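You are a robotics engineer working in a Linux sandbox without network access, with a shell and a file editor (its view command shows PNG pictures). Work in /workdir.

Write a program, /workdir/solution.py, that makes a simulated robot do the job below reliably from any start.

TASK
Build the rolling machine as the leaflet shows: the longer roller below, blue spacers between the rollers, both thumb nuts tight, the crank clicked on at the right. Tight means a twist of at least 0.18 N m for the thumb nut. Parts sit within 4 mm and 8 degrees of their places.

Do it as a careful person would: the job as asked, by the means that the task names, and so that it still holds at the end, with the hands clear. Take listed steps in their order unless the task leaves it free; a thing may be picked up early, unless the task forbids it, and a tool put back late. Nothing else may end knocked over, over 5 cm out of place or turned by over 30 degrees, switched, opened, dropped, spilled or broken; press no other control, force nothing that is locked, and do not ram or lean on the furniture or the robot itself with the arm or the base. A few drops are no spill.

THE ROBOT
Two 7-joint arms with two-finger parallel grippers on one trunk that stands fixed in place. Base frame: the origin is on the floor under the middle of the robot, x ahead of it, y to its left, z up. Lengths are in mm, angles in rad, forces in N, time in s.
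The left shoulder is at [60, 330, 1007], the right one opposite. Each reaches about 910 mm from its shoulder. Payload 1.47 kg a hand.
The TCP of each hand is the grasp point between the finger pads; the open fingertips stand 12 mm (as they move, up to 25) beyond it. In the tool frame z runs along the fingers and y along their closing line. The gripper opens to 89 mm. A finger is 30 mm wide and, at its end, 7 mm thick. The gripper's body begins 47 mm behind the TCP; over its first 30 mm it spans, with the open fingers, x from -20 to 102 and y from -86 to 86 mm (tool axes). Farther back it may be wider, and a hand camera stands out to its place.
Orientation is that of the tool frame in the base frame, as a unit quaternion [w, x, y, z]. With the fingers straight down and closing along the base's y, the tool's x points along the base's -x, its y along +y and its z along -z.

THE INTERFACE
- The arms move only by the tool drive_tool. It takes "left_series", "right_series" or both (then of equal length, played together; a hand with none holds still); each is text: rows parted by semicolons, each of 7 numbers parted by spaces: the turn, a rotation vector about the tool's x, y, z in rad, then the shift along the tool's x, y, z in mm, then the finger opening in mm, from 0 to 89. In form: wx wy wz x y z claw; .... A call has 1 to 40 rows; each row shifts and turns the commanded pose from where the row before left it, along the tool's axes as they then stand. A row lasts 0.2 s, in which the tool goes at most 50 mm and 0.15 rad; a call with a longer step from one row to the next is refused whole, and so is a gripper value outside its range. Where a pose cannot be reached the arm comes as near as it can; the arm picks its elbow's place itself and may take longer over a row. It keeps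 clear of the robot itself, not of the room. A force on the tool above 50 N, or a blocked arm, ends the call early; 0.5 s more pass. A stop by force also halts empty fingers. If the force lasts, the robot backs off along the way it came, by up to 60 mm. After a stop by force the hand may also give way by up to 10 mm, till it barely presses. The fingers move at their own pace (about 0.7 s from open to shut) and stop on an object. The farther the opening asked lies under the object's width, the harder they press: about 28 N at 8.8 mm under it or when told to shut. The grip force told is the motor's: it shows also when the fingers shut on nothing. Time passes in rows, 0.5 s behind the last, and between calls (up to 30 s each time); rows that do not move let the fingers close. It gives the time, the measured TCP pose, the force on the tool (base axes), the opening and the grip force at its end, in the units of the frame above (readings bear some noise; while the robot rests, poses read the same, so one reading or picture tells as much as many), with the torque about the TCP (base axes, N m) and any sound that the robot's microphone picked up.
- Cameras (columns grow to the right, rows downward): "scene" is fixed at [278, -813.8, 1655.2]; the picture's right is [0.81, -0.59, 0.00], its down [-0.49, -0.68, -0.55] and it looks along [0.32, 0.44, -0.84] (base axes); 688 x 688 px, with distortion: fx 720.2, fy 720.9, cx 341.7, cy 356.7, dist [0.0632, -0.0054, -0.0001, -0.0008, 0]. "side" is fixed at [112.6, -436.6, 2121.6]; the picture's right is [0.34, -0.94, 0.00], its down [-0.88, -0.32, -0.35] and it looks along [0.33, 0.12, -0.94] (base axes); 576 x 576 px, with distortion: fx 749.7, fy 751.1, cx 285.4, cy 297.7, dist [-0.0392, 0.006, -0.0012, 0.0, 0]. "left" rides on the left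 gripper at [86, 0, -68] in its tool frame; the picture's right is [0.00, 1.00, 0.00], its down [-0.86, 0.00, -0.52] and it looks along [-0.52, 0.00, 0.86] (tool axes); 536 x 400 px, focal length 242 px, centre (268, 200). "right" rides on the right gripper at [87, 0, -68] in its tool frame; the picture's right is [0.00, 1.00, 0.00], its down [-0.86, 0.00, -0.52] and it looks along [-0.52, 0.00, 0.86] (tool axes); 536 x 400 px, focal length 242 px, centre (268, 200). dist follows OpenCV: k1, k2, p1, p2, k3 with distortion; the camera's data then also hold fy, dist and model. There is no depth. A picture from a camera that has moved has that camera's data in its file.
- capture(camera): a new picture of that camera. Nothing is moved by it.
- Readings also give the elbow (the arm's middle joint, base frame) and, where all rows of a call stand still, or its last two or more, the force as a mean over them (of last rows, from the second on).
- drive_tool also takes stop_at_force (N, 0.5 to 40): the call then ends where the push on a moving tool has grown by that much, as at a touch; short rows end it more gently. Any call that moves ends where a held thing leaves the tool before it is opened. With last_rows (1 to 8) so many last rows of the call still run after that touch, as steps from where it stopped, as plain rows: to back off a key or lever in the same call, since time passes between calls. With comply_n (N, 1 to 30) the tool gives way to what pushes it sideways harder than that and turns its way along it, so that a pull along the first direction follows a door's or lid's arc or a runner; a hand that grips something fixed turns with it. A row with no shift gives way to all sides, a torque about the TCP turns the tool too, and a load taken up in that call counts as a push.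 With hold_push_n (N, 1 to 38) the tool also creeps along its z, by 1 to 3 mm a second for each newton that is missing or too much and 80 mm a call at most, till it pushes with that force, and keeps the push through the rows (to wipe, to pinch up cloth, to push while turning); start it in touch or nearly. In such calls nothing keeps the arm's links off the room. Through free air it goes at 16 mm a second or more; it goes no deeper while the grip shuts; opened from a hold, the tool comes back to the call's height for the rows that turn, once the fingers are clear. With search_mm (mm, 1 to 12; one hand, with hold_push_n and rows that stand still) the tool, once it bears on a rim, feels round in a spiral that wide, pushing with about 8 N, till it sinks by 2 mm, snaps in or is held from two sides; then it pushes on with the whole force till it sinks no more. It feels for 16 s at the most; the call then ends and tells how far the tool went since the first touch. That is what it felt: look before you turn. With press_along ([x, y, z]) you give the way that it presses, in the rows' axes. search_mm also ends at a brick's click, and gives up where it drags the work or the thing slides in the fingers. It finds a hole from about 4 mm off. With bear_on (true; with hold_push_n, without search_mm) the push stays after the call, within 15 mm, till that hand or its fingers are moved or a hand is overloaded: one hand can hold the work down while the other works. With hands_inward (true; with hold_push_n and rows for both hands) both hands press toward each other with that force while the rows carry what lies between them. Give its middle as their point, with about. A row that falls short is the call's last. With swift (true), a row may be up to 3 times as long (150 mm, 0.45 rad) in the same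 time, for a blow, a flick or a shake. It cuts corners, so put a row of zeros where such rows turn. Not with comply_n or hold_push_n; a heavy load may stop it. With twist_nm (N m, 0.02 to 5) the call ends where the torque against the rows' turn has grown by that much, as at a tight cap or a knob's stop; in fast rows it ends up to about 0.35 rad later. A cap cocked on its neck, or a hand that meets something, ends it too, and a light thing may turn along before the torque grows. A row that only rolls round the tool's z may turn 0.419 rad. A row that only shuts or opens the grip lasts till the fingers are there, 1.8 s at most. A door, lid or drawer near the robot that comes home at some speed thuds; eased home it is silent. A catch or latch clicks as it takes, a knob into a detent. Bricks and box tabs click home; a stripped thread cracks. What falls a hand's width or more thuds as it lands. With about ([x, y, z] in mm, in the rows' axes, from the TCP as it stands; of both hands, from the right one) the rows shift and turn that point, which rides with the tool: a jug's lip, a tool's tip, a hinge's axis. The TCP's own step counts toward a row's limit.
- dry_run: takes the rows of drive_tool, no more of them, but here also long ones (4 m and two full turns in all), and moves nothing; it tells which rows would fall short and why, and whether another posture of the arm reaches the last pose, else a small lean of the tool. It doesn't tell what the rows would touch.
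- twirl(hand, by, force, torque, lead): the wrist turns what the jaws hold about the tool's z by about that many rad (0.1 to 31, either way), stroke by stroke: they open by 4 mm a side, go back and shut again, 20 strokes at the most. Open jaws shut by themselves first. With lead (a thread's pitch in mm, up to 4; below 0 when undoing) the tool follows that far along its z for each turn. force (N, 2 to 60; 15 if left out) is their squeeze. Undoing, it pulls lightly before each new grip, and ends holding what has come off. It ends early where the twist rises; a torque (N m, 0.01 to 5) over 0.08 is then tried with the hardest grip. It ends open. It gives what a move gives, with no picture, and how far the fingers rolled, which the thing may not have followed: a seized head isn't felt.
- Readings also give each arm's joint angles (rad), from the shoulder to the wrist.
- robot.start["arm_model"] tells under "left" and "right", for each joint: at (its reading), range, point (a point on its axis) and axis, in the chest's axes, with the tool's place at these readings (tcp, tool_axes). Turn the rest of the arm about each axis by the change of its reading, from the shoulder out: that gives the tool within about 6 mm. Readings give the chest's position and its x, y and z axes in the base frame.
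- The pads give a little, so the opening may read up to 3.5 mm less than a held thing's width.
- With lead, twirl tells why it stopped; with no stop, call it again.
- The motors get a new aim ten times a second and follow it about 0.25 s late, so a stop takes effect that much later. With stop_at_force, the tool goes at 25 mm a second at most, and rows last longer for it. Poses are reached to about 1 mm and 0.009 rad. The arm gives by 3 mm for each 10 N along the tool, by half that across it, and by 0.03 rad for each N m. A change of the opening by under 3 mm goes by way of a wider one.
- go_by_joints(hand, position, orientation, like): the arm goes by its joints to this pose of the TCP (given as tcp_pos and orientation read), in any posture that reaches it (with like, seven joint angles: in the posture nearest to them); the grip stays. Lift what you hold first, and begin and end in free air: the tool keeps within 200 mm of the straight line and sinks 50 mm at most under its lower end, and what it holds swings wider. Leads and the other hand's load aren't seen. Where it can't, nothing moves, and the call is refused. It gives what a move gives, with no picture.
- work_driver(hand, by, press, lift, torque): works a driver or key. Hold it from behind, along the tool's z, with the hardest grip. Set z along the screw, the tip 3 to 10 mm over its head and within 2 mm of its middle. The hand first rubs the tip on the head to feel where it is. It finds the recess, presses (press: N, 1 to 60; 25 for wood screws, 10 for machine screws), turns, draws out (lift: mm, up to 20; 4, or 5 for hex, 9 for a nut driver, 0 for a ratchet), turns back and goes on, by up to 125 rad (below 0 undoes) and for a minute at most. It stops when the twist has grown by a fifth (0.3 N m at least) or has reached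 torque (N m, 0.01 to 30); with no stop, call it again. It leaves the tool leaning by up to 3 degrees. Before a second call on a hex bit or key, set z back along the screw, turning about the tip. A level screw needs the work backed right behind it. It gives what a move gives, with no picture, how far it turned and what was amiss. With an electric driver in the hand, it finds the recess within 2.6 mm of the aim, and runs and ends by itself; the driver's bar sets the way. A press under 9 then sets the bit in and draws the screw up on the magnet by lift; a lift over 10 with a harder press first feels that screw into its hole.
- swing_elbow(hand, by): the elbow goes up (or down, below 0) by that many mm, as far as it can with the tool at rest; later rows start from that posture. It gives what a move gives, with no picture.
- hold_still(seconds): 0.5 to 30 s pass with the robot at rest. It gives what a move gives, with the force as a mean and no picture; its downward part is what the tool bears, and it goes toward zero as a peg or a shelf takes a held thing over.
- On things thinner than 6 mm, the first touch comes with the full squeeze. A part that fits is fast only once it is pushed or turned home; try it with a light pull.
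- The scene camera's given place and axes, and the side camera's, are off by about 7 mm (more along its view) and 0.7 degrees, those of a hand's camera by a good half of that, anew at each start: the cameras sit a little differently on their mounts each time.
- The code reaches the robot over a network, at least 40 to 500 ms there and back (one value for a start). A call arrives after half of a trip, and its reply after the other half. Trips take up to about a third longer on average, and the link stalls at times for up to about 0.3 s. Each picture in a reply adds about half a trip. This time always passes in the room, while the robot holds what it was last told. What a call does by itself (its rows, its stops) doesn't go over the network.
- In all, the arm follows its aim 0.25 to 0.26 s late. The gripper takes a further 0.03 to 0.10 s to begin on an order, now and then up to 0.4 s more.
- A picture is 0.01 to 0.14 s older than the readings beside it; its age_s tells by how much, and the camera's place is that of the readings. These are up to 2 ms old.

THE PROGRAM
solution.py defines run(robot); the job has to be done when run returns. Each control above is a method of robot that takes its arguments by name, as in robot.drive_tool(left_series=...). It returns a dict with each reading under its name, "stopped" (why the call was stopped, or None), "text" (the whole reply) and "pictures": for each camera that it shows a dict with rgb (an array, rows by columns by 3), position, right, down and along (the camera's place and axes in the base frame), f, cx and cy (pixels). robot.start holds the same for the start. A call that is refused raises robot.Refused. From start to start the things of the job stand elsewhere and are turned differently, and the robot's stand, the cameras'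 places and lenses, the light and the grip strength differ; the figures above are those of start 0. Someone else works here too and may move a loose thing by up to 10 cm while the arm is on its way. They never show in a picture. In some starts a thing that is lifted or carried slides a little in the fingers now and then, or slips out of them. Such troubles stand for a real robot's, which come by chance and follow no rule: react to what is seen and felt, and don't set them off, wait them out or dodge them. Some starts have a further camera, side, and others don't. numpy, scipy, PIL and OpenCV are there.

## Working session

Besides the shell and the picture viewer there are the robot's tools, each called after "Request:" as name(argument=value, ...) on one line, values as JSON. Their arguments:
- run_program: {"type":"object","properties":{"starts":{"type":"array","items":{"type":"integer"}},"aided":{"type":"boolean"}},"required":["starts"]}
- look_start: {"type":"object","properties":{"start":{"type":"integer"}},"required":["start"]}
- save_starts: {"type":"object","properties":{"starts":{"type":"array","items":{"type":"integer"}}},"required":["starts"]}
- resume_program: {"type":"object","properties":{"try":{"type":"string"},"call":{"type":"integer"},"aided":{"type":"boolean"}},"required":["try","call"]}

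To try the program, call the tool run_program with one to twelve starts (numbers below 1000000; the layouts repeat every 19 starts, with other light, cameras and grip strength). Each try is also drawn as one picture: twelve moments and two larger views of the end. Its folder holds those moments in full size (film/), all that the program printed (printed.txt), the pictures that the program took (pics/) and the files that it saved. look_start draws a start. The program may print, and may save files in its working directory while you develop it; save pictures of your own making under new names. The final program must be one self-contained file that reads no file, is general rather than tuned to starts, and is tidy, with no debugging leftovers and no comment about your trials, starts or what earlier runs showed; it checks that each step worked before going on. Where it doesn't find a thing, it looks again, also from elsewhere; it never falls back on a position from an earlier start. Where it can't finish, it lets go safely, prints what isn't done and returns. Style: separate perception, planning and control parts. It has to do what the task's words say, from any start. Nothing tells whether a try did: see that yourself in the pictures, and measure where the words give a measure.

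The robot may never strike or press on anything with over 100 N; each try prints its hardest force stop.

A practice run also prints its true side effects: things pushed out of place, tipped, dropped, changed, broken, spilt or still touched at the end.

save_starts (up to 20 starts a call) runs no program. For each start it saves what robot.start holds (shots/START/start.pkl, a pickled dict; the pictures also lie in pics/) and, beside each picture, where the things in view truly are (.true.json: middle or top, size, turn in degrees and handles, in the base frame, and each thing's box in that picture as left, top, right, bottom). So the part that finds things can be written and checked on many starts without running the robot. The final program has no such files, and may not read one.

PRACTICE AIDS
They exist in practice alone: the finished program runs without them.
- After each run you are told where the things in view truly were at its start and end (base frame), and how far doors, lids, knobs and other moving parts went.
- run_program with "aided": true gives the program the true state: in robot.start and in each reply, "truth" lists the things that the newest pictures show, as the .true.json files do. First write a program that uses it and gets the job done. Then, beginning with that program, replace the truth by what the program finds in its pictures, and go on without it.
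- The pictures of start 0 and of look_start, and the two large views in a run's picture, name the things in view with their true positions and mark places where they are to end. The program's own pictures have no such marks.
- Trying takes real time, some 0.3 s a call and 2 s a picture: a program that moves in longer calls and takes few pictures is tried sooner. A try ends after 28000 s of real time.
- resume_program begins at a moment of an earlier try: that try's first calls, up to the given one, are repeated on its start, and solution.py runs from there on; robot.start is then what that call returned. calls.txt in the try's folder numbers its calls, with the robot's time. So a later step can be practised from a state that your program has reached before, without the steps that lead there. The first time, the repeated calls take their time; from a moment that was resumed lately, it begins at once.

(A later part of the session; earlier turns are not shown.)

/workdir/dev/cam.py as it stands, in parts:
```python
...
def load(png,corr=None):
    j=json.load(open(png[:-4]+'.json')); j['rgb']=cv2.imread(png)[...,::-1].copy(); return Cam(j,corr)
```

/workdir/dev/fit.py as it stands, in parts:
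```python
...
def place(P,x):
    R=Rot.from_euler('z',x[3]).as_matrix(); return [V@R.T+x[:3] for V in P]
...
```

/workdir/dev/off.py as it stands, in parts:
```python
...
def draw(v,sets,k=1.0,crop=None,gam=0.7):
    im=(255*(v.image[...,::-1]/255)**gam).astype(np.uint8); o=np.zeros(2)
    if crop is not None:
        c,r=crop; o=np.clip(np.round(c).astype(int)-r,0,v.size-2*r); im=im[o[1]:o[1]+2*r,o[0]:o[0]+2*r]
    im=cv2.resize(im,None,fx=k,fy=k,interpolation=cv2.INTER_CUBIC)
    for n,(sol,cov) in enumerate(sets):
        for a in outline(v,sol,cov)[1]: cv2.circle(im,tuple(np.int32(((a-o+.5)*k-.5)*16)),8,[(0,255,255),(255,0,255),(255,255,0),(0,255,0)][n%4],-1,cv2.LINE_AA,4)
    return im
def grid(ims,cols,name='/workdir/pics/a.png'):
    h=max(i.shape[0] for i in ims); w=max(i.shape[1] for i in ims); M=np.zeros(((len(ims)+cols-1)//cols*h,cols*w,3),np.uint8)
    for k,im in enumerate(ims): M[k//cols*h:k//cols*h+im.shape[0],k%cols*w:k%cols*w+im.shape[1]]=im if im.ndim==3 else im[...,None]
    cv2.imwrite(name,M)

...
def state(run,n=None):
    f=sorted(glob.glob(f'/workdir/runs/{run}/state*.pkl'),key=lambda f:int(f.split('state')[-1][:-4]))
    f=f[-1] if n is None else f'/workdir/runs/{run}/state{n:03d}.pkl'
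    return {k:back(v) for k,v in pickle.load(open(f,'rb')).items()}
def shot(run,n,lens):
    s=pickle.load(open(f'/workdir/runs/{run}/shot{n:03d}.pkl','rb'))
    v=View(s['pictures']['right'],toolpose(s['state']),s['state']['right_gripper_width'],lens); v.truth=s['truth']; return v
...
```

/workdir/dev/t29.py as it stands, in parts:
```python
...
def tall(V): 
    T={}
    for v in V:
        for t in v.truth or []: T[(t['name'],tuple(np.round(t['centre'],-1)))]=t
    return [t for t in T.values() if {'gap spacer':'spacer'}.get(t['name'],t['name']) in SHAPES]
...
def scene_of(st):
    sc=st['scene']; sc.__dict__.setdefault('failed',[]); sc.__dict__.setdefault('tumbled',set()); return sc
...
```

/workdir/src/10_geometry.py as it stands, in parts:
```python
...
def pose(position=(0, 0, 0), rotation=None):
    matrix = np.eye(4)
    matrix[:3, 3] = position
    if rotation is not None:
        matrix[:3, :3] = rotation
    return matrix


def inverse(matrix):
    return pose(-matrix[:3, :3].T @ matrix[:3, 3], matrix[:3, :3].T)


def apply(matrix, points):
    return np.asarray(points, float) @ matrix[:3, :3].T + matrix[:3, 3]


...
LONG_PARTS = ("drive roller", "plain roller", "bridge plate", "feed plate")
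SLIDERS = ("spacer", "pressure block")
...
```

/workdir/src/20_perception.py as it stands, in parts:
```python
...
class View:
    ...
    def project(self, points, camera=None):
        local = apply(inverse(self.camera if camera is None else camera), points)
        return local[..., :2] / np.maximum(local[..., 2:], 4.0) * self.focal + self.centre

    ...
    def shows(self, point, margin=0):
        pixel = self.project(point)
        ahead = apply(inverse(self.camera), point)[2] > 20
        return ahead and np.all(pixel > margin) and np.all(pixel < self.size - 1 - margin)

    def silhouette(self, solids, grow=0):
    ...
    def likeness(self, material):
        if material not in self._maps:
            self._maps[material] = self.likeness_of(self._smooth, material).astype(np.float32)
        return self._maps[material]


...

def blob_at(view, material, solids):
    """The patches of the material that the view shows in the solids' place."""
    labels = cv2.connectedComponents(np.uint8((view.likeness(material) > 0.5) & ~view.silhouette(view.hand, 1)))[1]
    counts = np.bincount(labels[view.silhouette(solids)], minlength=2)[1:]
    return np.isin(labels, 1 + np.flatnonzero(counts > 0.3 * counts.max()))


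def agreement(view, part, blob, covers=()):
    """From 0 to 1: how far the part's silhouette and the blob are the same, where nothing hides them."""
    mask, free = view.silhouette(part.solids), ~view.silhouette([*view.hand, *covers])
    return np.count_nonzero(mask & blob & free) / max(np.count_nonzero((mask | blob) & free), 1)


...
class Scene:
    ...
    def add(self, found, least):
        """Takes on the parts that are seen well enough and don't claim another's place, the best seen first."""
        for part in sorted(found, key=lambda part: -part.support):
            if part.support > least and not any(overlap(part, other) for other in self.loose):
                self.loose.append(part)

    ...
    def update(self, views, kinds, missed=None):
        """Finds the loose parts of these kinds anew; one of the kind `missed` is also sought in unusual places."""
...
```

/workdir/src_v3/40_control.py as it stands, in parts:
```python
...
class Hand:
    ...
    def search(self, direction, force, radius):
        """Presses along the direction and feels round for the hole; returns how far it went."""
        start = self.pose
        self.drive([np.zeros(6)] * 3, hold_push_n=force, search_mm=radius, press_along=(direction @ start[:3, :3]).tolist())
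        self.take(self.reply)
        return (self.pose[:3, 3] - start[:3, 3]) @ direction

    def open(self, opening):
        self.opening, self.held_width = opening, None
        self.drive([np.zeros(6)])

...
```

```bash
cd /workdir && for s in 2 5; do echo "=== $s"; grep -n "sticks" runs/016_start$s/log.txt; n=$(grep -n "sticks" runs/016_start$s/log.txt | cut -d: -f1); sed -n "$((n-24)),$((n+1))p" runs/016_start$s/log.txt | cut -c1-250; done
```

```text
=== 2
645:MISHAP pressure block -1 it sticks in the slot
  in hand 23 0.91 <[-0.1 -1.3  0. ] [-0.2 -0.2 -0. ]> 0.03 0.91 <[-0.4 -1.3 -0.1] [-0.2 -1.9 -0.1]> 0.13
  frame 0.86 246 <[ 0.1  0.1 -0.1] [0.  0.  0.1]>
    SHOW 49
      #430 drive_tool 3 {'stop_at_force': 8.0} t 806.40 (512.90 -332.60 899.10) F (0.40 0.20 -0.80) M (0.00 0.00 -0.01) w 14.00 20.50 q [-0.   0.  -0.   2.2  0.   0.9 -0. ]  
      #431 drive_tool 1 {'stop_at_force': 8.0} t 807.50 (512.80 -332.60 899.00) F (0.60 -0.30 -0.50) M (0.00 0.00 0.01) w 14.00 19.60 q [-0.   0.  -0.   2.2  0.   0.9 -0. ]  
      #432 drive_tool 1 {'stop_at_force': 8.0} t 808.30 (512.50 -334.20 898.60) F (0.70 0.00 0.30) M (-0.02 0.01 0.06) w 14.00 20.00 q [-0.   0.  -0.   2.2  0.   0.9 -0. ]  
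      #433 drive_tool 1 {'stop_at_force': 8.0} t 809.10 (512.50 -334.10 898.60) F (0.50 0.50 0.00) M (0.01 0.00 0.01) w 14.00 19.90 q [-0.   0.  -0.   2.2  0.   0.9 -0. ]  
  above <[-0.1  1.3 -0.3] [ 0.   0.1 -0. ]>
      #434 drive_tool 9 {'stop_at_force': 8} t 811.50 (512.70 -332.80 895.50) F (-0.20 0.70 -0.60) M (0.02 -0.01 0.03) w 14.00 19.90 q [-0.   0.  -0.   2.2  0.   0.9 -0. ] stopped in row 9 (right hand): the force on the tool changed by as much as was
  pushed 2.90 of 8.00
      #435 drive_tool 1 {'stop_at_force': 15} t 812.40 (511.30 -333.70 898.60) F (0.20 0.00 0.60) M (-0.01 -0.01 0.01) w 14.00 20.40 q [-0.   0.  -0.   2.2  0.   0.9 -0. ]  
      #436 drive_tool 3 {'stop_at_force': 15} t 813.90 (512.30 -333.20 920.70) F (0.00 0.70 0.20) M (0.02 -0.02 0.02) w 14.00 19.70 q [-0.  -0.  -0.   2.2  0.   1.  -0. ]  
      #437 SHOT 79
  in hand 23 0.87 <[ 0.  -1.4  0.1] [-0.2 -0.3 -0.1]> 0.18 0.83 <[-0.5 -1.3  0.3] [-0.2 -3.   0. ]> 0.11
  frame 0.86 245 <[ 0.2  0.4 -0. ] [0.  0.  0.1]>
    SHOW 50
      #438 drive_tool 3 {'stop_at_force': 8.0} t 816.00 (510.90 -332.90 898.50) F (0.40 -0.70 -0.70) M (0.02 0.01 -0.02) w 14.00 20.10 q [-0.   0.  -0.   2.2  0.   0.9 -0. ]  
      #439 drive_tool 1 {'stop_at_force': 8.0} t 816.90 (510.40 -332.50 898.70) F (-0.20 0.20 0.30) M (-0.02 -0.04 0.00) w 14.00 19.60 q [-0.   0.   0.   2.2  0.   0.9 -0. ]  
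  above <[ 0.3 -0.2 -0.2] [ 0.1 -0.  -0.1]>
      #440 drive_tool 9 {'stop_at_force': 8} t 819.30 (509.70 -332.10 892.10) F (-0.60 -0.30 2.50) M (0.00 -0.01 0.01) w 14.00 20.20 q [-0.   0.   0.   2.2  0.   0.9 -0. ]  
  pushed 6.44 of 8.00
      #441 drive_tool 1  t 820.30 (509.80 -331.80 890.70) F (0.20 0.60 -0.70) M (-0.01 0.01 -0.02) w 20.20 0.10 q [-0.   0.   0.   2.2  0.   0.9 -0. ]  
      #442 drive_tool 1 {'stop_at_force': 8.0} t 821.10 (510.40 -332.60 892.70) F (0.30 -0.10 0.50) M (-0.02 0.00 0.01) w 20.20 0.10 q [-0.   0.  -0.   2.2  0.   0.9 -0. ]  
      #443 drive_tool 1  t 822.20 (510.40 -332.50 892.70) F (-0.20 0.40 0.80) M (-0.04 -0.03 -0.01) w 14.20 19.90 q [-0.   0.  -0.   2.2  0.   0.9 -0. ]  
MISHAP pressure block -1 it sticks in the slot
      #444 drive_tool 1 {'stop_at_force': 15} t 823.00 (510.40 -332.60 898.80) F (-0.10 0.20 -0.60) M (0.00 0.01 0.00) w 14.20 20.10 q [-0.   0.  -0.   2.2  0.   0.9 -0. ]  
=== 5
503:MISHAP pressure block -1 it sticks in the slot
    SHOW 38
      #330 drive_tool 3 {'stop_at_force': 8.0} t 684.30 (612.00 -384.00 899.50) F (0.70 1.50 -0.50) M (0.00 0.01 0.00) w 13.90 20.70 q [-0.1  0.3 -0.   1.8  0.   1.  -0.1]  
      #331 drive_tool 1 {'stop_at_force': 8.0} t 685.30 (611.90 -384.00 899.90) F (0.50 0.40 -0.80) M (-0.04 0.01 -0.03) w 13.90 20.80 q [-0.1  0.3 -0.   1.8  0.   1.  -0.1]  
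      #332 drive_tool 1 {'stop_at_force': 8.0} t 686.20 (611.90 -384.00 899.80) F (-0.20 -0.50 -0.10) M (-0.02 -0.04 -0.04) w 13.90 20.60 q [-0.1  0.3 -0.   1.8  0.   1.  -0.1]  
      #333 drive_tool 1 {'stop_at_force': 8.0} t 687.30 (611.90 -384.00 899.80) F (0.00 -0.70 -0.70) M (-0.02 0.03 -0.01) w 13.90 20.80 q [-0.1  0.3 -0.   1.8  0.   1.  -0.1]  
  above <[ 0.6  0.2 -0. ] [-0.  -0.1 -0.2]>
      #334 drive_tool 9 {'stop_at_force': 8} t 689.90 (611.20 -383.70 895.20) F (0.40 0.50 3.60) M (0.01 -0.05 0.04) w 13.90 21.20 q [-0.1  0.3 -0.   1.8  0.   1.  -0.1]  
  pushed 4.60 of 8.00
      #335 drive_tool 1 {'stop_at_force': 15} t 690.80 (610.40 -383.80 895.50) F (-0.80 3.10 -0.90) M (0.09 0.04 0.01) w 13.90 20.70 q [-0.1  0.3 -0.   1.8  0.   1.  -0.1]  
      #336 drive_tool 3 {'stop_at_force': 15} t 692.70 (611.50 -385.60 922.90) F (0.40 -0.30 -0.60) M (-0.01 -0.01 0.04) w 13.90 21.00 q [-0.1  0.3 -0.   1.8  0.   1.1 -0.1]  
      #337 SHOT 68
  in hand 23 0.91 <[-0.7  0.6 -0.3] [-0.1 -0.   0.3]> 0.67 0.92 <[-0.7  0.6 -0.6] [-0.1 -2.5  0.3]> 0.64
  frame 0.92 246 <[ 0.   0.4 -0.1] [0. 0. 0.]>
    SHOW 39
      #338 drive_tool 3 {'stop_at_force': 8.0} t 695.40 (609.00 -383.40 899.40) F (0.70 0.10 -0.30) M (0.00 -0.01 0.00) w 13.90 20.60 q [-0.1  0.3 -0.   1.8  0.   1.  -0.1]  
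      #339 drive_tool 1 {'stop_at_force': 8.0} t 696.30 (609.50 -383.30 899.90) F (-1.60 -0.50 -0.30) M (0.00 0.00 0.03) w 13.90 21.20 q [-0.1  0.3 -0.   1.8  0.   1.  -0.1]  
      #340 drive_tool 1 {'stop_at_force': 8.0} t 697.30 (609.40 -383.60 899.90) F (0.00 0.30 -0.10) M (0.02 -0.04 0.02) w 13.90 20.90 q [-0.1  0.3 -0.   1.8  0.   1.  -0.1]  
      #341 drive_tool 1 {'stop_at_force': 8.0} t 698.30 (609.30 -383.60 900.00) F (-0.20 -0.10 -0.20) M (-0.01 0.02 0.00) w 13.90 21.30 q [-0.1  0.3 -0.   1.8  0.   1.  -0.1]  
  above <[ 0.3 -0.  -0.4] [ 0.3 -0.1 -0. ]>
      #342 drive_tool 9 {'stop_at_force': 8} t 700.90 (609.00 -382.70 893.80) F (-2.10 -0.10 3.60) M (-0.05 -0.03 -0.03) w 13.90 20.60 q [-0.1  0.3 -0.   1.8  0.   1.  -0.1]  
  pushed 5.89 of 8.00
      #343 drive_tool 1  t 702.50 (608.60 -382.70 893.40) F (0.00 -0.50 -0.60) M (0.02 -0.05 0.00) w 19.70 0.10 q [-0.1  0.3 -0.   1.8  0.   1.  -0.1]  
      #344 drive_tool 1 {'stop_at_force': 8.0} t 703.60 (609.30 -383.10 893.40) F (0.60 -0.30 0.40) M (0.01 0.03 -0.01) w 19.70 0.00 q [-0.1  0.3 -0.   1.8  0.   1.  -0.1]  
      #345 drive_tool 1  t 704.70 (609.20 -383.20 893.60) F (-0.50 0.00 0.20) M (-0.03 0.05 0.05) w 14.20 21.20 q [-0.1  0.3 -0.   1.8  0.   1.  -0.1]  
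MISHAP pressure block -1 it sticks in the slot
      #346 drive_tool 1 {'stop_at_force': 15} t 705.70 (609.60 -384.40 899.10) F (0.40 0.80 0.40) M (0.00 0.02 -0.01) w 14.20 20.80 q [-0.1  0.3 -0.   1.8  0.   1.  -0.1]  
```

```bash
cd /workdir && for s in 2 5; do echo "=== $s"; grep -vE "^ +#" runs/016_start$s/log.txt | awk '/STEP \(pressure block -1/{f=1} /STEP \(bridge/{f=0} f' | grep -E "SHOW|pushed|in hand|above|MISHAP|gripped|frame" | cut -c1-130 | tail -52 | tr '\n' ';' | sed 's/  */ /g'; echo; done; python3 - <<'E'
import cv2,numpy as np
ims=[cv2.imread(f'/workdir/runs/016_start{s}/show{n:03d}.jpg')[250:800,250:820] for s,n in ((2,45),(2,46),(2,47),(2,50),(5,34),(5,35),(5,36),(5,39))]
cv2.imwrite('/workdir/pics/a.png',np.vstack([np.hstack(ims[:4]),np.hstack(ims[4:])]))
E
```

```text
=== 2
 SHOW 40; SHOW 41; gripped 20.50 <[ 0.2 -0.1 -0.3] [0.1 0. 0. ]>; SHOW 42; SHOW 43; SHOW 44; gripped 14.10 <[-0.4 -0.3 0.3] [ 0. -0. 0.1]>; SHOW 45; SHOW 46; gripped 14.00 <[-0.1 0.6 -1.3] [ 0. 0. -0.1]>; in hand 24 1.00 <[-0.2 -1.3 0.1] [-0.2 -0.2 -0.1]> 0.06 0.96 <[-0.7 -1.3 0.5] [-0.2 -1.2 -0. ]> 0.07; frame 0.88 248 <[-0.1 0. 0. ] [0. 0. 0.1]>; SHOW 47; above <[ 0.3 -0.8 0.2] [ 0. 0.2 -0.1]>; pushed 4.72 of 8.00; in hand 23 0.91 <[-0.3 -1.1 0. ] [-0.3 -0.1 0.2]> 0.18 0.87 <[-1.2 -1.2 0.4] [-0.2 -3.1 0. ]> 0.27; frame 0.87 246 <[-0.1 0.1 -0. ] [0. 0. 0.1]>; SHOW 48; above <[-0.5 0.3 0.4] [ 0.1 -0. -0.2]>; pushed 4.58 of 8.00; in hand 23 0.91 <[-0.1 -1.3 0. ] [-0.2 -0.2 -0. ]> 0.03 0.91 <[-0.4 -1.3 -0.1] [-0.2 -1.9 -0.1]> 0.13; frame 0.86 246 <[ 0.1 0.1 -0.1] [0. 0. 0.1]>; SHOW 49; above <[-0.1 1.3 -0.3] [ 0. 0.1 -0. ]>; pushed 2.90 of 8.00; in hand 23 0.87 <[ 0. -1.4 0.1] [-0.2 -0.3 -0.1]> 0.18 0.83 <[-0.5 -1.3 0.3] [-0.2 -3. 0. ]> 0.11; frame 0.86 245 <[ 0.2 0.4 -0. ] [0. 0.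 0.1]>; SHOW 50; above <[ 0.3 -0.2 -0.2] [ 0.1 -0. -0.1]>; pushed 6.44 of 8.00;MISHAP pressure block -1 it sticks in the slot; SHOW 51; SHOW 52; SHOW 53; gripped 14.60 <[ 0.2 0.6 -0.2] [ 0.1 -0. 0.1]>; SHOW 54; SHOW 55; gripped 13.80 <[ 0.4 -0.2 0.2] [-0.2 -0.2 0. ]>; in hand 24 0.92 <[ 0.4 -0.7 0.4] [-0.1 -0. 0.1]> 0.59 0.90 <[-0.2 -0.6 1.2] [-0.1 0.4 0. ]> 0.71; frame 0.87 247 <[0. 0.3 0.1] [0. 0. 0.1]>; SHOW 56; above <[-0.1 -0.5 -0.1] [-0.4 0.2 -0.2]>; pushed 8.39 of 8.00; SHOW 57;
=== 5
 SHOW 30; SHOW 31;MISHAP pressure block -1 the hand met something; SHOW 32; SHOW 33; gripped 14.20 <[-0.2 0.3 0. ] [ 0.2 -0.1 0.2]>; SHOW 34; SHOW 35; gripped 13.90 <[-0.4 -0.5 0.4] [0. 0. 0.1]>; in hand 23 0.91 <[-0.8 0.8 -0.3] [-0.1 -0. 0.3]> 0.75 0.91 <[-1.3 0.7 -0.1] [-0.1 -1.7 0.3]> 0.89; frame 0.93 249 <[ 0. 0.1 -0.3] [0. 0. 0.]>; SHOW 36; above <[ 0.5 -0.1 0.3] [ 0. -0.2 0.1]>; pushed 5.09 of 8.00; in hand 23 0.96 <[-0.8 0.8 -0.3] [-0.1 -0. 0.3]> 0.80 0.88 <[-1. 0.7 -0.5] [-0.1 -2.7 0.2]> 0.80; frame 0.93 244 <[0.2 0.2 0. ] [0. 0. 0.]>; SHOW 37; above <[ 0.1 -0. -0.3] [-0.2 -0. 0.1]>; pushed 4.49 of 8.00; in hand 23 0.87 <[-0.5 0.5 -0.1] [-0. -0.1 0.1]> 0.47 0.87 <[-1.1 0.5 -0.1] [-0.1 -2.9 0.2]> 0.58; frame 0.95 242 <[ 0.1 0.3 -0.1] [0. 0. 0.1]>; SHOW 38; above <[ 0.6 0.2 -0. ] [-0. -0.1 -0.2]>; pushed 4.60 of 8.00; in hand 23 0.91 <[-0.7 0.6 -0.3] [-0.1 -0. 0.3]> 0.67 0.92 <[-0.7 0.6 -0.6] [-0.1 -2.5 0.3]> 0.64; frame 0.92 246 <[ 0. 0.4 -0.1] [0. 0. 0.]>; SHOW 39; above <[ 0.3 -0. -0.4] [ 0.3 -0.1 -0. ]>; pushed 5.89 of 8.00;MISHAP pressure block -1 it sticks in the slot; SHOW 40; SHOW 41; SHOW 42; gripped 14.20 <[ 0.4 -0.1 0. ] [-0. -0.3 -0. ]>; SHOW 43; SHOW 44; gripped 13.90 <[-0.9 -0.1 0.4] [-0.3 0.1 -0.1]>; in hand 23 0.96 <[-0.2 0.5 0.1] [ 0.2 0.2 -0.1]> 0.09 0.96 <[-1.1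 0.5 1.1] [ 0.1 0.8 -0. ]> 0.22; frame 0.95 247 <[-0. 0.1 -0. ] [0. 0. 0.]>; SHOW 45; above <[0.1 0.5 0. ] [ 0.1 -0.1 0. ]>; pushed 8.32 of 8.00; SHOW 46;
```

View /workdir/pics/a.png

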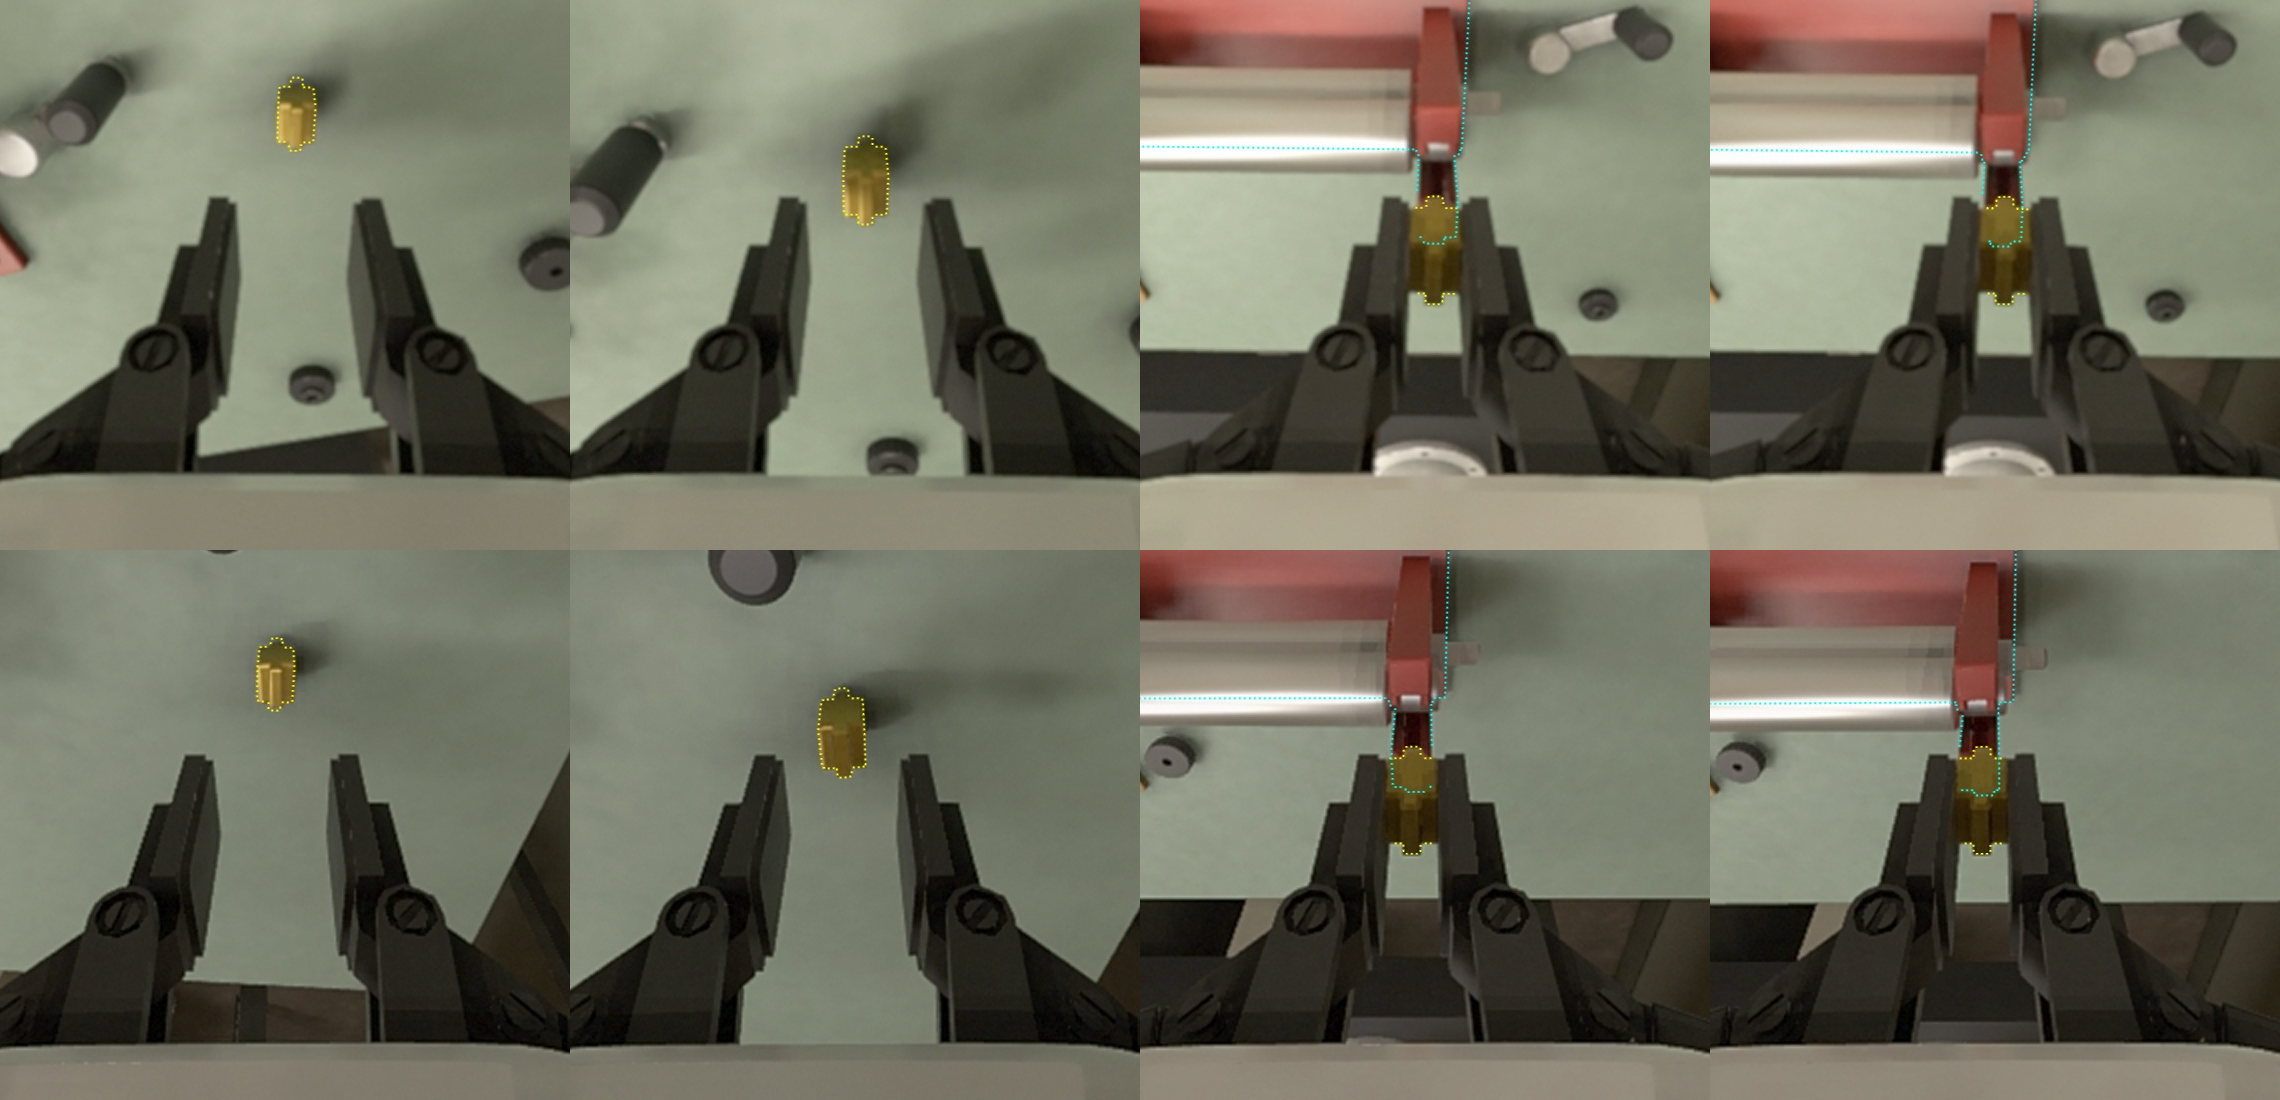

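```bash
cd /workdir/dev && cat > t54.py <<'E'
from off import *
run,name=sys.argv[1:3]; last=None
for f in sorted(glob.glob(f'/workdir/runs/{run}/shot*.pkl'))[int(sys.argv[3]):int(sys.argv[4]) if len(sys.argv)>4 else None]:
    s=pickle.load(open(f,'rb')); T=[(np.round(t['centre']).astype(int).tolist(),t['tilt'],t['yaw']) for t in s['truth'] if name in t['name']]
    if T!=last and T: print(f[-7:-4],T)
    last=T or last
E
for s in 2 5 9; do echo == $s; python3 t54.py 016_start$s press 35 110; done; python3 - <<'E'
import pickle
s=pickle.load(open('/workdir/runs/016_start2/shot079.pkl','rb'))
print([t for t in s['truth'] if 'press' in t['name']])
E
```

```text
== 2
035 [([330, -258, 749], 0, 68.0), ([383, -433, 749], 0, -23.0)]
039 [([468, -195, 757], 0, 79.0), ([383, -433, 749], 0, -23.0)]
041 [([471, -195, 757], 0, 79.0), ([364, -141, 747], 90, 8.0)]
063 [([471, -195, 757], 0, 79.0), ([492, -498, 747], 90, -70.0)]
065 [([471, -195, 757], 0, 79.0), ([495, -500, 749], 180, 163.0)]
067 [([471, -195, 757], 0, 79.0), ([511, -165, 899], 180, -90.0)]
068 [([471, -195, 757], 0, 79.0), ([510, -167, 857], 180, -90.0)]
071 [([491, -500, 749], 0, 22.0), ([510, -167, 857], 180, -90.0)]
074 [([495, -501, 752], 90, -107.0), ([510, -167, 857], 180, -90.0)]
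076 [([510, -332, 900], 90, -90.0), ([510, -167, 857], 180, -90.0)]
077 [([512, -333, 902], 90, -90.0), ([510, -167, 857], 180, -90.0)]
078 [([512, -332, 901], 90, -89.0), ([510, -167, 857], 180, -90.0)]
079 [([513, -333, 901], 90, -90.0), ([510, -167, 857], 180, -90.0)]
080 [([495, -501, 752], 90, -109.0), ([510, -167, 857], 180, -90.0)]
090 [([491, -498, 749], 180, -108.0), ([510, -167, 857], 180, -90.0)]
092 [([509, -332, 899], 180, -90.0), ([510, -167, 857], 180, -90.0)]
093 [([510, -333, 857], 177, -90.0), ([510, -167, 857], 180, -90.0)]
== 5
035 [([480, -232, 749], 180, 98.0), ([572, -296, 757], 0, -83.0)]
048 [([590, -552, 749], 180, 70.0), ([572, -296, 757], 0, -83.0)]
050 [([609, -218, 899], 180, 89.0), ([572, -296, 757], 0, -83.0)]
051 [([610, -217, 857], 177, 90.0), ([572, -296, 757], 0, -83.0)]
063 [([610, -217, 857], 177, 90.0), ([594, -550, 752], 90, -83.0)]
065 [([610, -217, 857], 177, 90.0), ([611, -385, 901], 90, -90.0)]
066 [([610, -217, 857], 177, 90.0), ([612, -383, 901], 90, -89.0)]
067 [([610, -217, 857], 177, 90.0), ([613, -384, 901], 90, -89.0)]
068 [([610, -217, 857], 177, 90.0), ([613, -385, 902], 90, -90.0)]
069 [([610, -217, 857], 177, 90.0), ([593, -551, 752], 90, -84.0)]
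079 [([610, -217, 857], 177, 90.0), ([592, -550, 749], 180, -84.0)]
081 [([610, -217, 857], 177, 90.0), ([609, -384, 898], 180, -90.0)]
082 [([610, -217, 857], 177, 90.0), ([610, -383, 857], 178, -90.0)]
== 9
035 [([447, -365, 747], 90, 130.0), ([418, -415, 747], 90, -178.0)]
048 [([447, -365, 747], 90, 130.0), ([490, -503, 749], 0, -64.0)]
050 [([447, -365, 747], 90, 130.0), ([560, -167, 899], 0, -90.0)]
051 [([447, -365, 747], 90, 130.0), ([560, -167, 857], 1, -90.0)]
054 [([496, -501, 749], 0, 142.0), ([560, -167, 857], 1, -90.0)]
056 [([558, -333, 899], 1, 91.0), ([560, -167, 857], 1, -90.0)]
057 [([560, -332, 899], 0, 90.0), ([560, -167, 857], 1, -90.0)]
058 [([560, -333, 856], 2, 90.0), ([560, -167, 857], 1, -90.0)]
065 [([560, -333, 856], 2, 90.0), ([560, -167, 856], 1, -90.0)]
108 [([560, -333, 856], 1, 90.0), ([560, -167, 856], 1, -90.0)]
[{'name': 'pressure block', 'centre': [513.0, -333.0, 901.0], 'size': [14.0, 24.0, 18.0], 'yaw': -90.0, 'tilt': 90, 'foot_top_z': [889.0, 913.0]}, {'name': 'pressure block', 'centre': [510.0, -167.0, 857.0], 'size': [14.0, 24.0, 18.0], 'yaw': -90.0, 'tilt': 180, 'foot_top_z': [848.0, 866.0]}]
```

```bash
cd /workdir/dev && for s in 5 9; do grep -nE "SHOT|STEP|MISHAP|survey" ../runs/016_start$s/log.txt | awk '/STEP \(thumb nut -1/{f=1} /STEP \(feed/{f=0} f' | sed 's/.*SHOT //' | tr '\n' ' '; echo; done; cat t30.py
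```

```text
767:STEP (thumb nut -1) 768:MISHAP thumb nut -1 none is known that can be taken 115 116 117 118 119 120 121 783:survey () 122 123 124 125 126 127 796:survey () 128 129 130 131 132 133 134 815:survey () 
529:STEP (thumb nut -1) 530:MISHAP thumb nut -1 none is known that can be taken 67 68 69 70 71 72 73 545:survey () 74 75 76 77 78 79 558:survey () 80 81 82 83 84 85 86 577:survey () 
from t29 import *
for a in sys.argv[1:]:
    run,n0,kind=a.split(':'); n0=int(n0); kind=kind.replace('_',' ')
    st=state(run); sc=scene_of(st); V=[shot(run,n,st['lens']) for n in range(n0,n0+7)]
    t0=time.time(); sc.update(V,{k for k,_ in STEPS[len(sc.built):]},kind)
    print(a,round(time.time()-t0),report(sc,tall(V)),flush=True)
```

```bash
cd /workdir/dev && cat > t55.py <<'E'
from t29 import *
def state_before(run,shotno):
    import re
    last=None
    for l in open(f'/workdir/runs/{run}/log.txt'):
        if l.startswith('MARK'): last=int(l.split()[1])
        m=re.search(r'SHOT (\d+)',l)
        if m and int(m[1])>=shotno: break
    return state(run,last)
if __name__=='__main__':
  ims=[]
  for run,n0,xyz in (('016_start5',115,(557,-324,755)),('016_start9',67,(496,-366,747))):
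    st=state_before(run,n0); sc=scene_of(st); V=[shot(run,n,st['lens']) for n in range(n0,n0+20)]
    print([t for t in tall(V) if 'nut' in t['name']])
    for v in V:
        p=np.array(xyz,float)
        if v.shows(p):
            im=draw(v,[],2.5,(v.project(p),40)); lk=v.likeness('black'); o=np.clip(np.round(v.project(p)).astype(int)-40,0,v.size-80)
            ims.append(np.vstack([im,cv2.cvtColor(cv2.resize(np.uint8(255*lk[o[1]:o[1]+80,o[0]:o[0]+80]),(200,200)),cv2.COLOR_GRAY2BGR)]))
    while len(ims)%10: ims.append(np.zeros((400,200,3),np.uint8))
  grid(ims,10)
E
python3 t55.py
```

```text
[{'name': 'thumb nut', 'centre': [557.0, -324.0, 755.0], 'size': [28.0, 28.0, 14.0], 'yaw': 116.0, 'tilt': 180, 'foot_top_z': [748.0, 762.0]}, {'name': 'thumb nut', 'centre': [629.0, -217.0, 882.0], 'size': [28.0, 28.0, 14.0], 'yaw': 68.0, 'tilt': 0, 'foot_top_z': [875.0, 889.0]}]
[{'name': 'thumb nut', 'centre': [496.0, -366.0, 747.0], 'size': [28.0, 28.0, 14.0], 'yaw': -66.0, 'tilt': 0, 'foot_top_z': [740.0, 754.0]}, {'name': 'thumb nut', 'centre': [579.0, -167.0, 882.0], 'size': [28.0, 28.0, 14.0], 'yaw': 14.0, 'tilt': 0, 'foot_top_z': [875.0, 889.0]}]
```

View /workdir/pics/a.png

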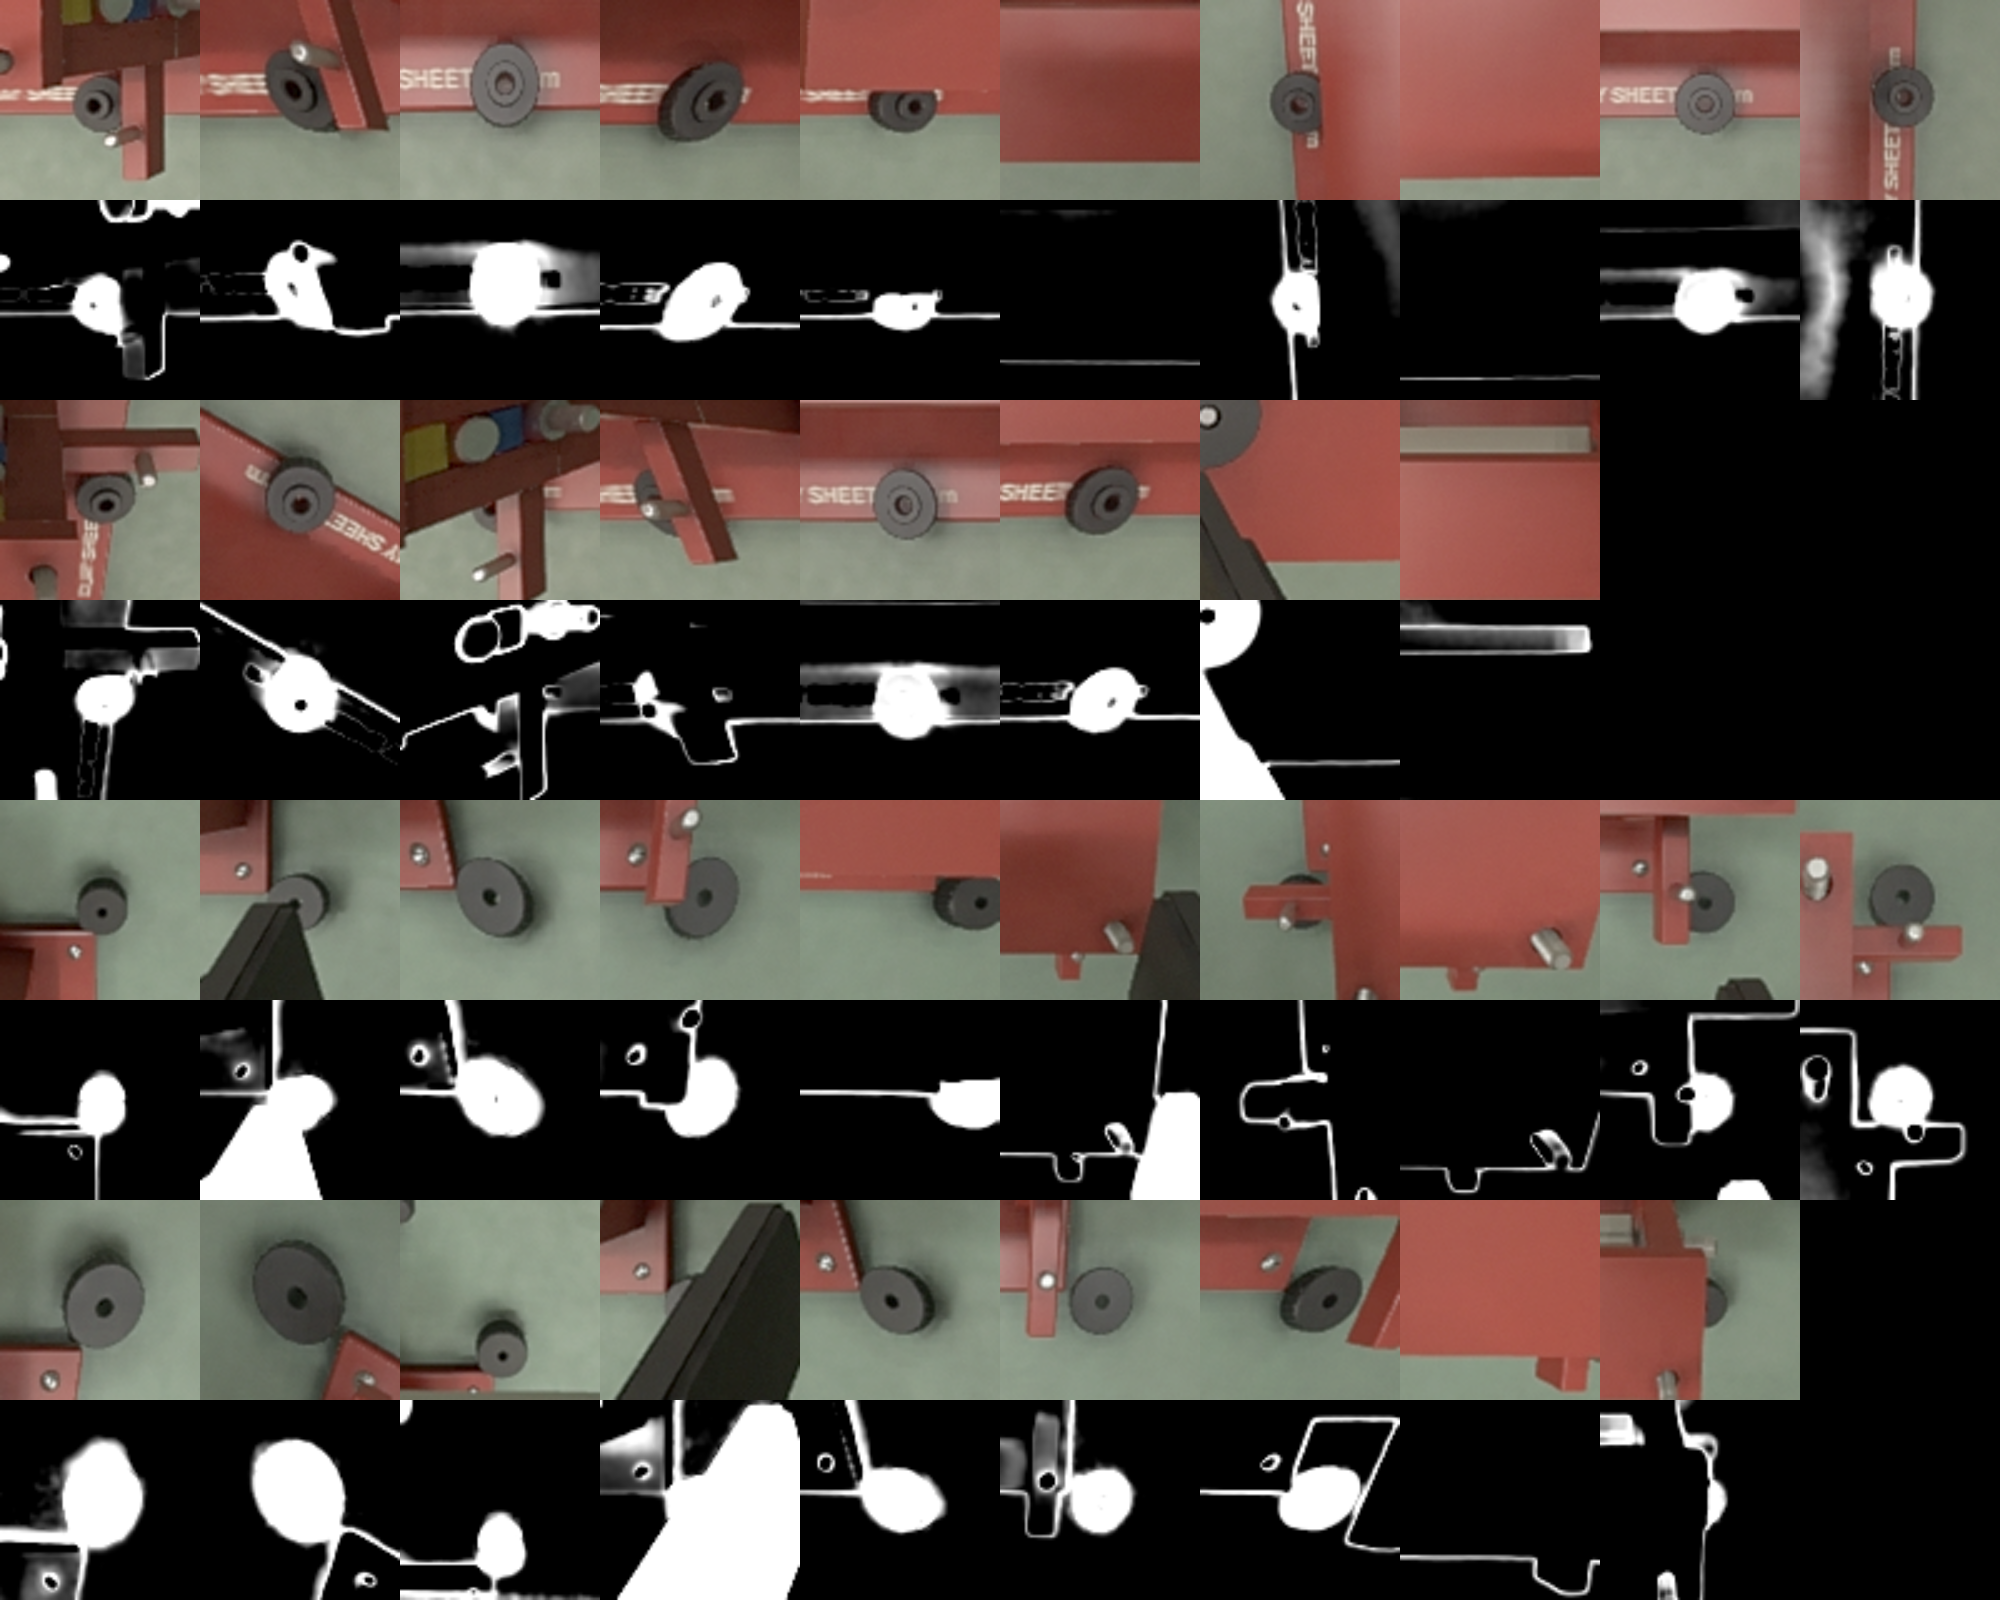

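```bash
cd /workdir && python3 - <<'E'
p='src/20_perception.py'; s=open(p).read()
old=s[s.index('def blob_at'):s.index('def agreement')]
new='''def blob_at(view, material, solids):
    """The patches of the material that the view shows in the solids' place."""
    mask = np.uint8((view.likeness(material) > 0.5) & ~view.silhouette(view.hand, 1))
    if material in ("black", "grey"):       # where red and green meet, they blur into a grey line
        mask = cv2.morphologyEx(mask, cv2.MORPH_OPEN, cv2.getStructuringElement(cv2.MORPH_ELLIPSE, (7, 7)))
    labels = cv2.connectedComponents(mask)[1]
    counts = np.bincount(labels[view.silhouette(solids)], minlength=2)[1:]
    return np.isin(labels, 1 + np.flatnonzero(counts > 0.3 * counts.max()))


'''
s=s.replace(old,new)
open(p,'w').write(s)
E
cd dev && cat > t56.py <<'E'
# all recorded surveys: place and lie
from t55 import *
import re
def surveys(run):
    shots=[];kind=None;out=[];cur=None
    for l in open(f'/workdir/runs/{run}/log.txt'):
        m=re.search(r'SHOT (\d+)',l)
        if m: shots.append(int(m[1]))
        m=re.match(r'STEP \((.*) -?\d\)',l)
        if m: kind=m[1]
        if l.startswith('survey'):
            if cur is not None and shots[-1]-cur[1][-1] in (6,7) and len(cur[1])<20 and not other: cur[1].extend(range(cur[1][-1]+1,shots[-1]+1))
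            else: cur=(kind,shots[-7:]); out.append(cur)
            other=False
        elif l.startswith(('MISHAP','  plan','STEP')): other=True
    return out
def lie_of(p):
    return ['end','side','up' if p.pose[2,2]>0 or p.kind in SLIDERS else 'down'][np.abs(p.pose[2,:3]).argmax()] if p.kind in SLIDERS or abs(p.pose[2,2])>.9 else 'side'
def true_lie(t):
    n={'gap spacer':'spacer'}.get(t['name'],t['name']); a=t['tilt']; h=t['foot_top_z'][1]-t['foot_top_z'][0]
    if a<10: return 'up'
    if a>170: return 'up' if n in SLIDERS else 'down'
    if abs(a-90)>10: return f'leaning{a}'
    return 'end' if n in SLIDERS and h>21 else 'side'
def mid(p): c=np.concatenate(p.solids); return (c.min(0)+c.max(0))/2
def judge(sc,T,kind):
    out=[];used=[]
    for t in T:
        n={'gap spacer':'spacer'}.get(t['name'],t['name'])
        if n!=kind or any(p.kind==n and np.linalg.norm(mid(p)-t['centre'])<12 for p in sc.built): continue
        m=[p for p in sc.loose if p.kind==n and np.linalg.norm(mid(p)-t['centre'])<12]; used+=m
        loc=apply(inverse(sc.frame),t['centre']).round().astype(int).tolist()
        out.append((f'{m[0].support:.2f} d{np.linalg.norm(mid(m[0])-t["centre"]):.0f} {lie_of(m[0])}'+('' if lie_of(m[0])==true_lie(t) else f' WRONG({true_lie(t)}) {loc}')) if m else f'MISSED {loc} {true_lie(t)}')
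    f=[(apply(inverse(sc.frame),p.foot).round().tolist(),round(float(p.support),2)) for p in sc.loose if p.kind==kind and p not in used]
    return ' ; '.join(out)+(f' FALSE {f}' if f else '')
if __name__=='__main__':
  for run in sys.argv[1:]:
    for kind,ns in surveys(run):
        if kind in LONG_PARTS: continue
        st=state_before(run,ns[0]); sc=scene_of(st); sc.tumbled.add(kind); V=[shot(run,n,st['lens']) for n in ns[:13]]
        if not sc.leaflet: continue
        T=tall(V); t0=time.time()
        for k in (7,13):
            sc.update(V[:k],{kind},kind); r=judge(sc,T,kind)
            if 'MISSED' not in r or len(V)<13: break
        print(f'{run}:{ns[0]} n{k} {kind[:5]} {r} ({time.time()-t0:.0f}s)',flush=True)
E
export OMP_NUM_THREADS=1; (python3 t56.py $(cd ../runs; ls -d 016*) > /tmp/a.txt 2>&1 & python3 t56.py $(cd ../runs; ls -d 013* 014* 015*) > /tmp/b.txt 2>&1; wait); cat /tmp/a.txt /tmp/b.txt
```

```text
Still running in the background as job /tmp/bash_jobs.1000/9ce0bd4acbd8 (pid 7217).
```

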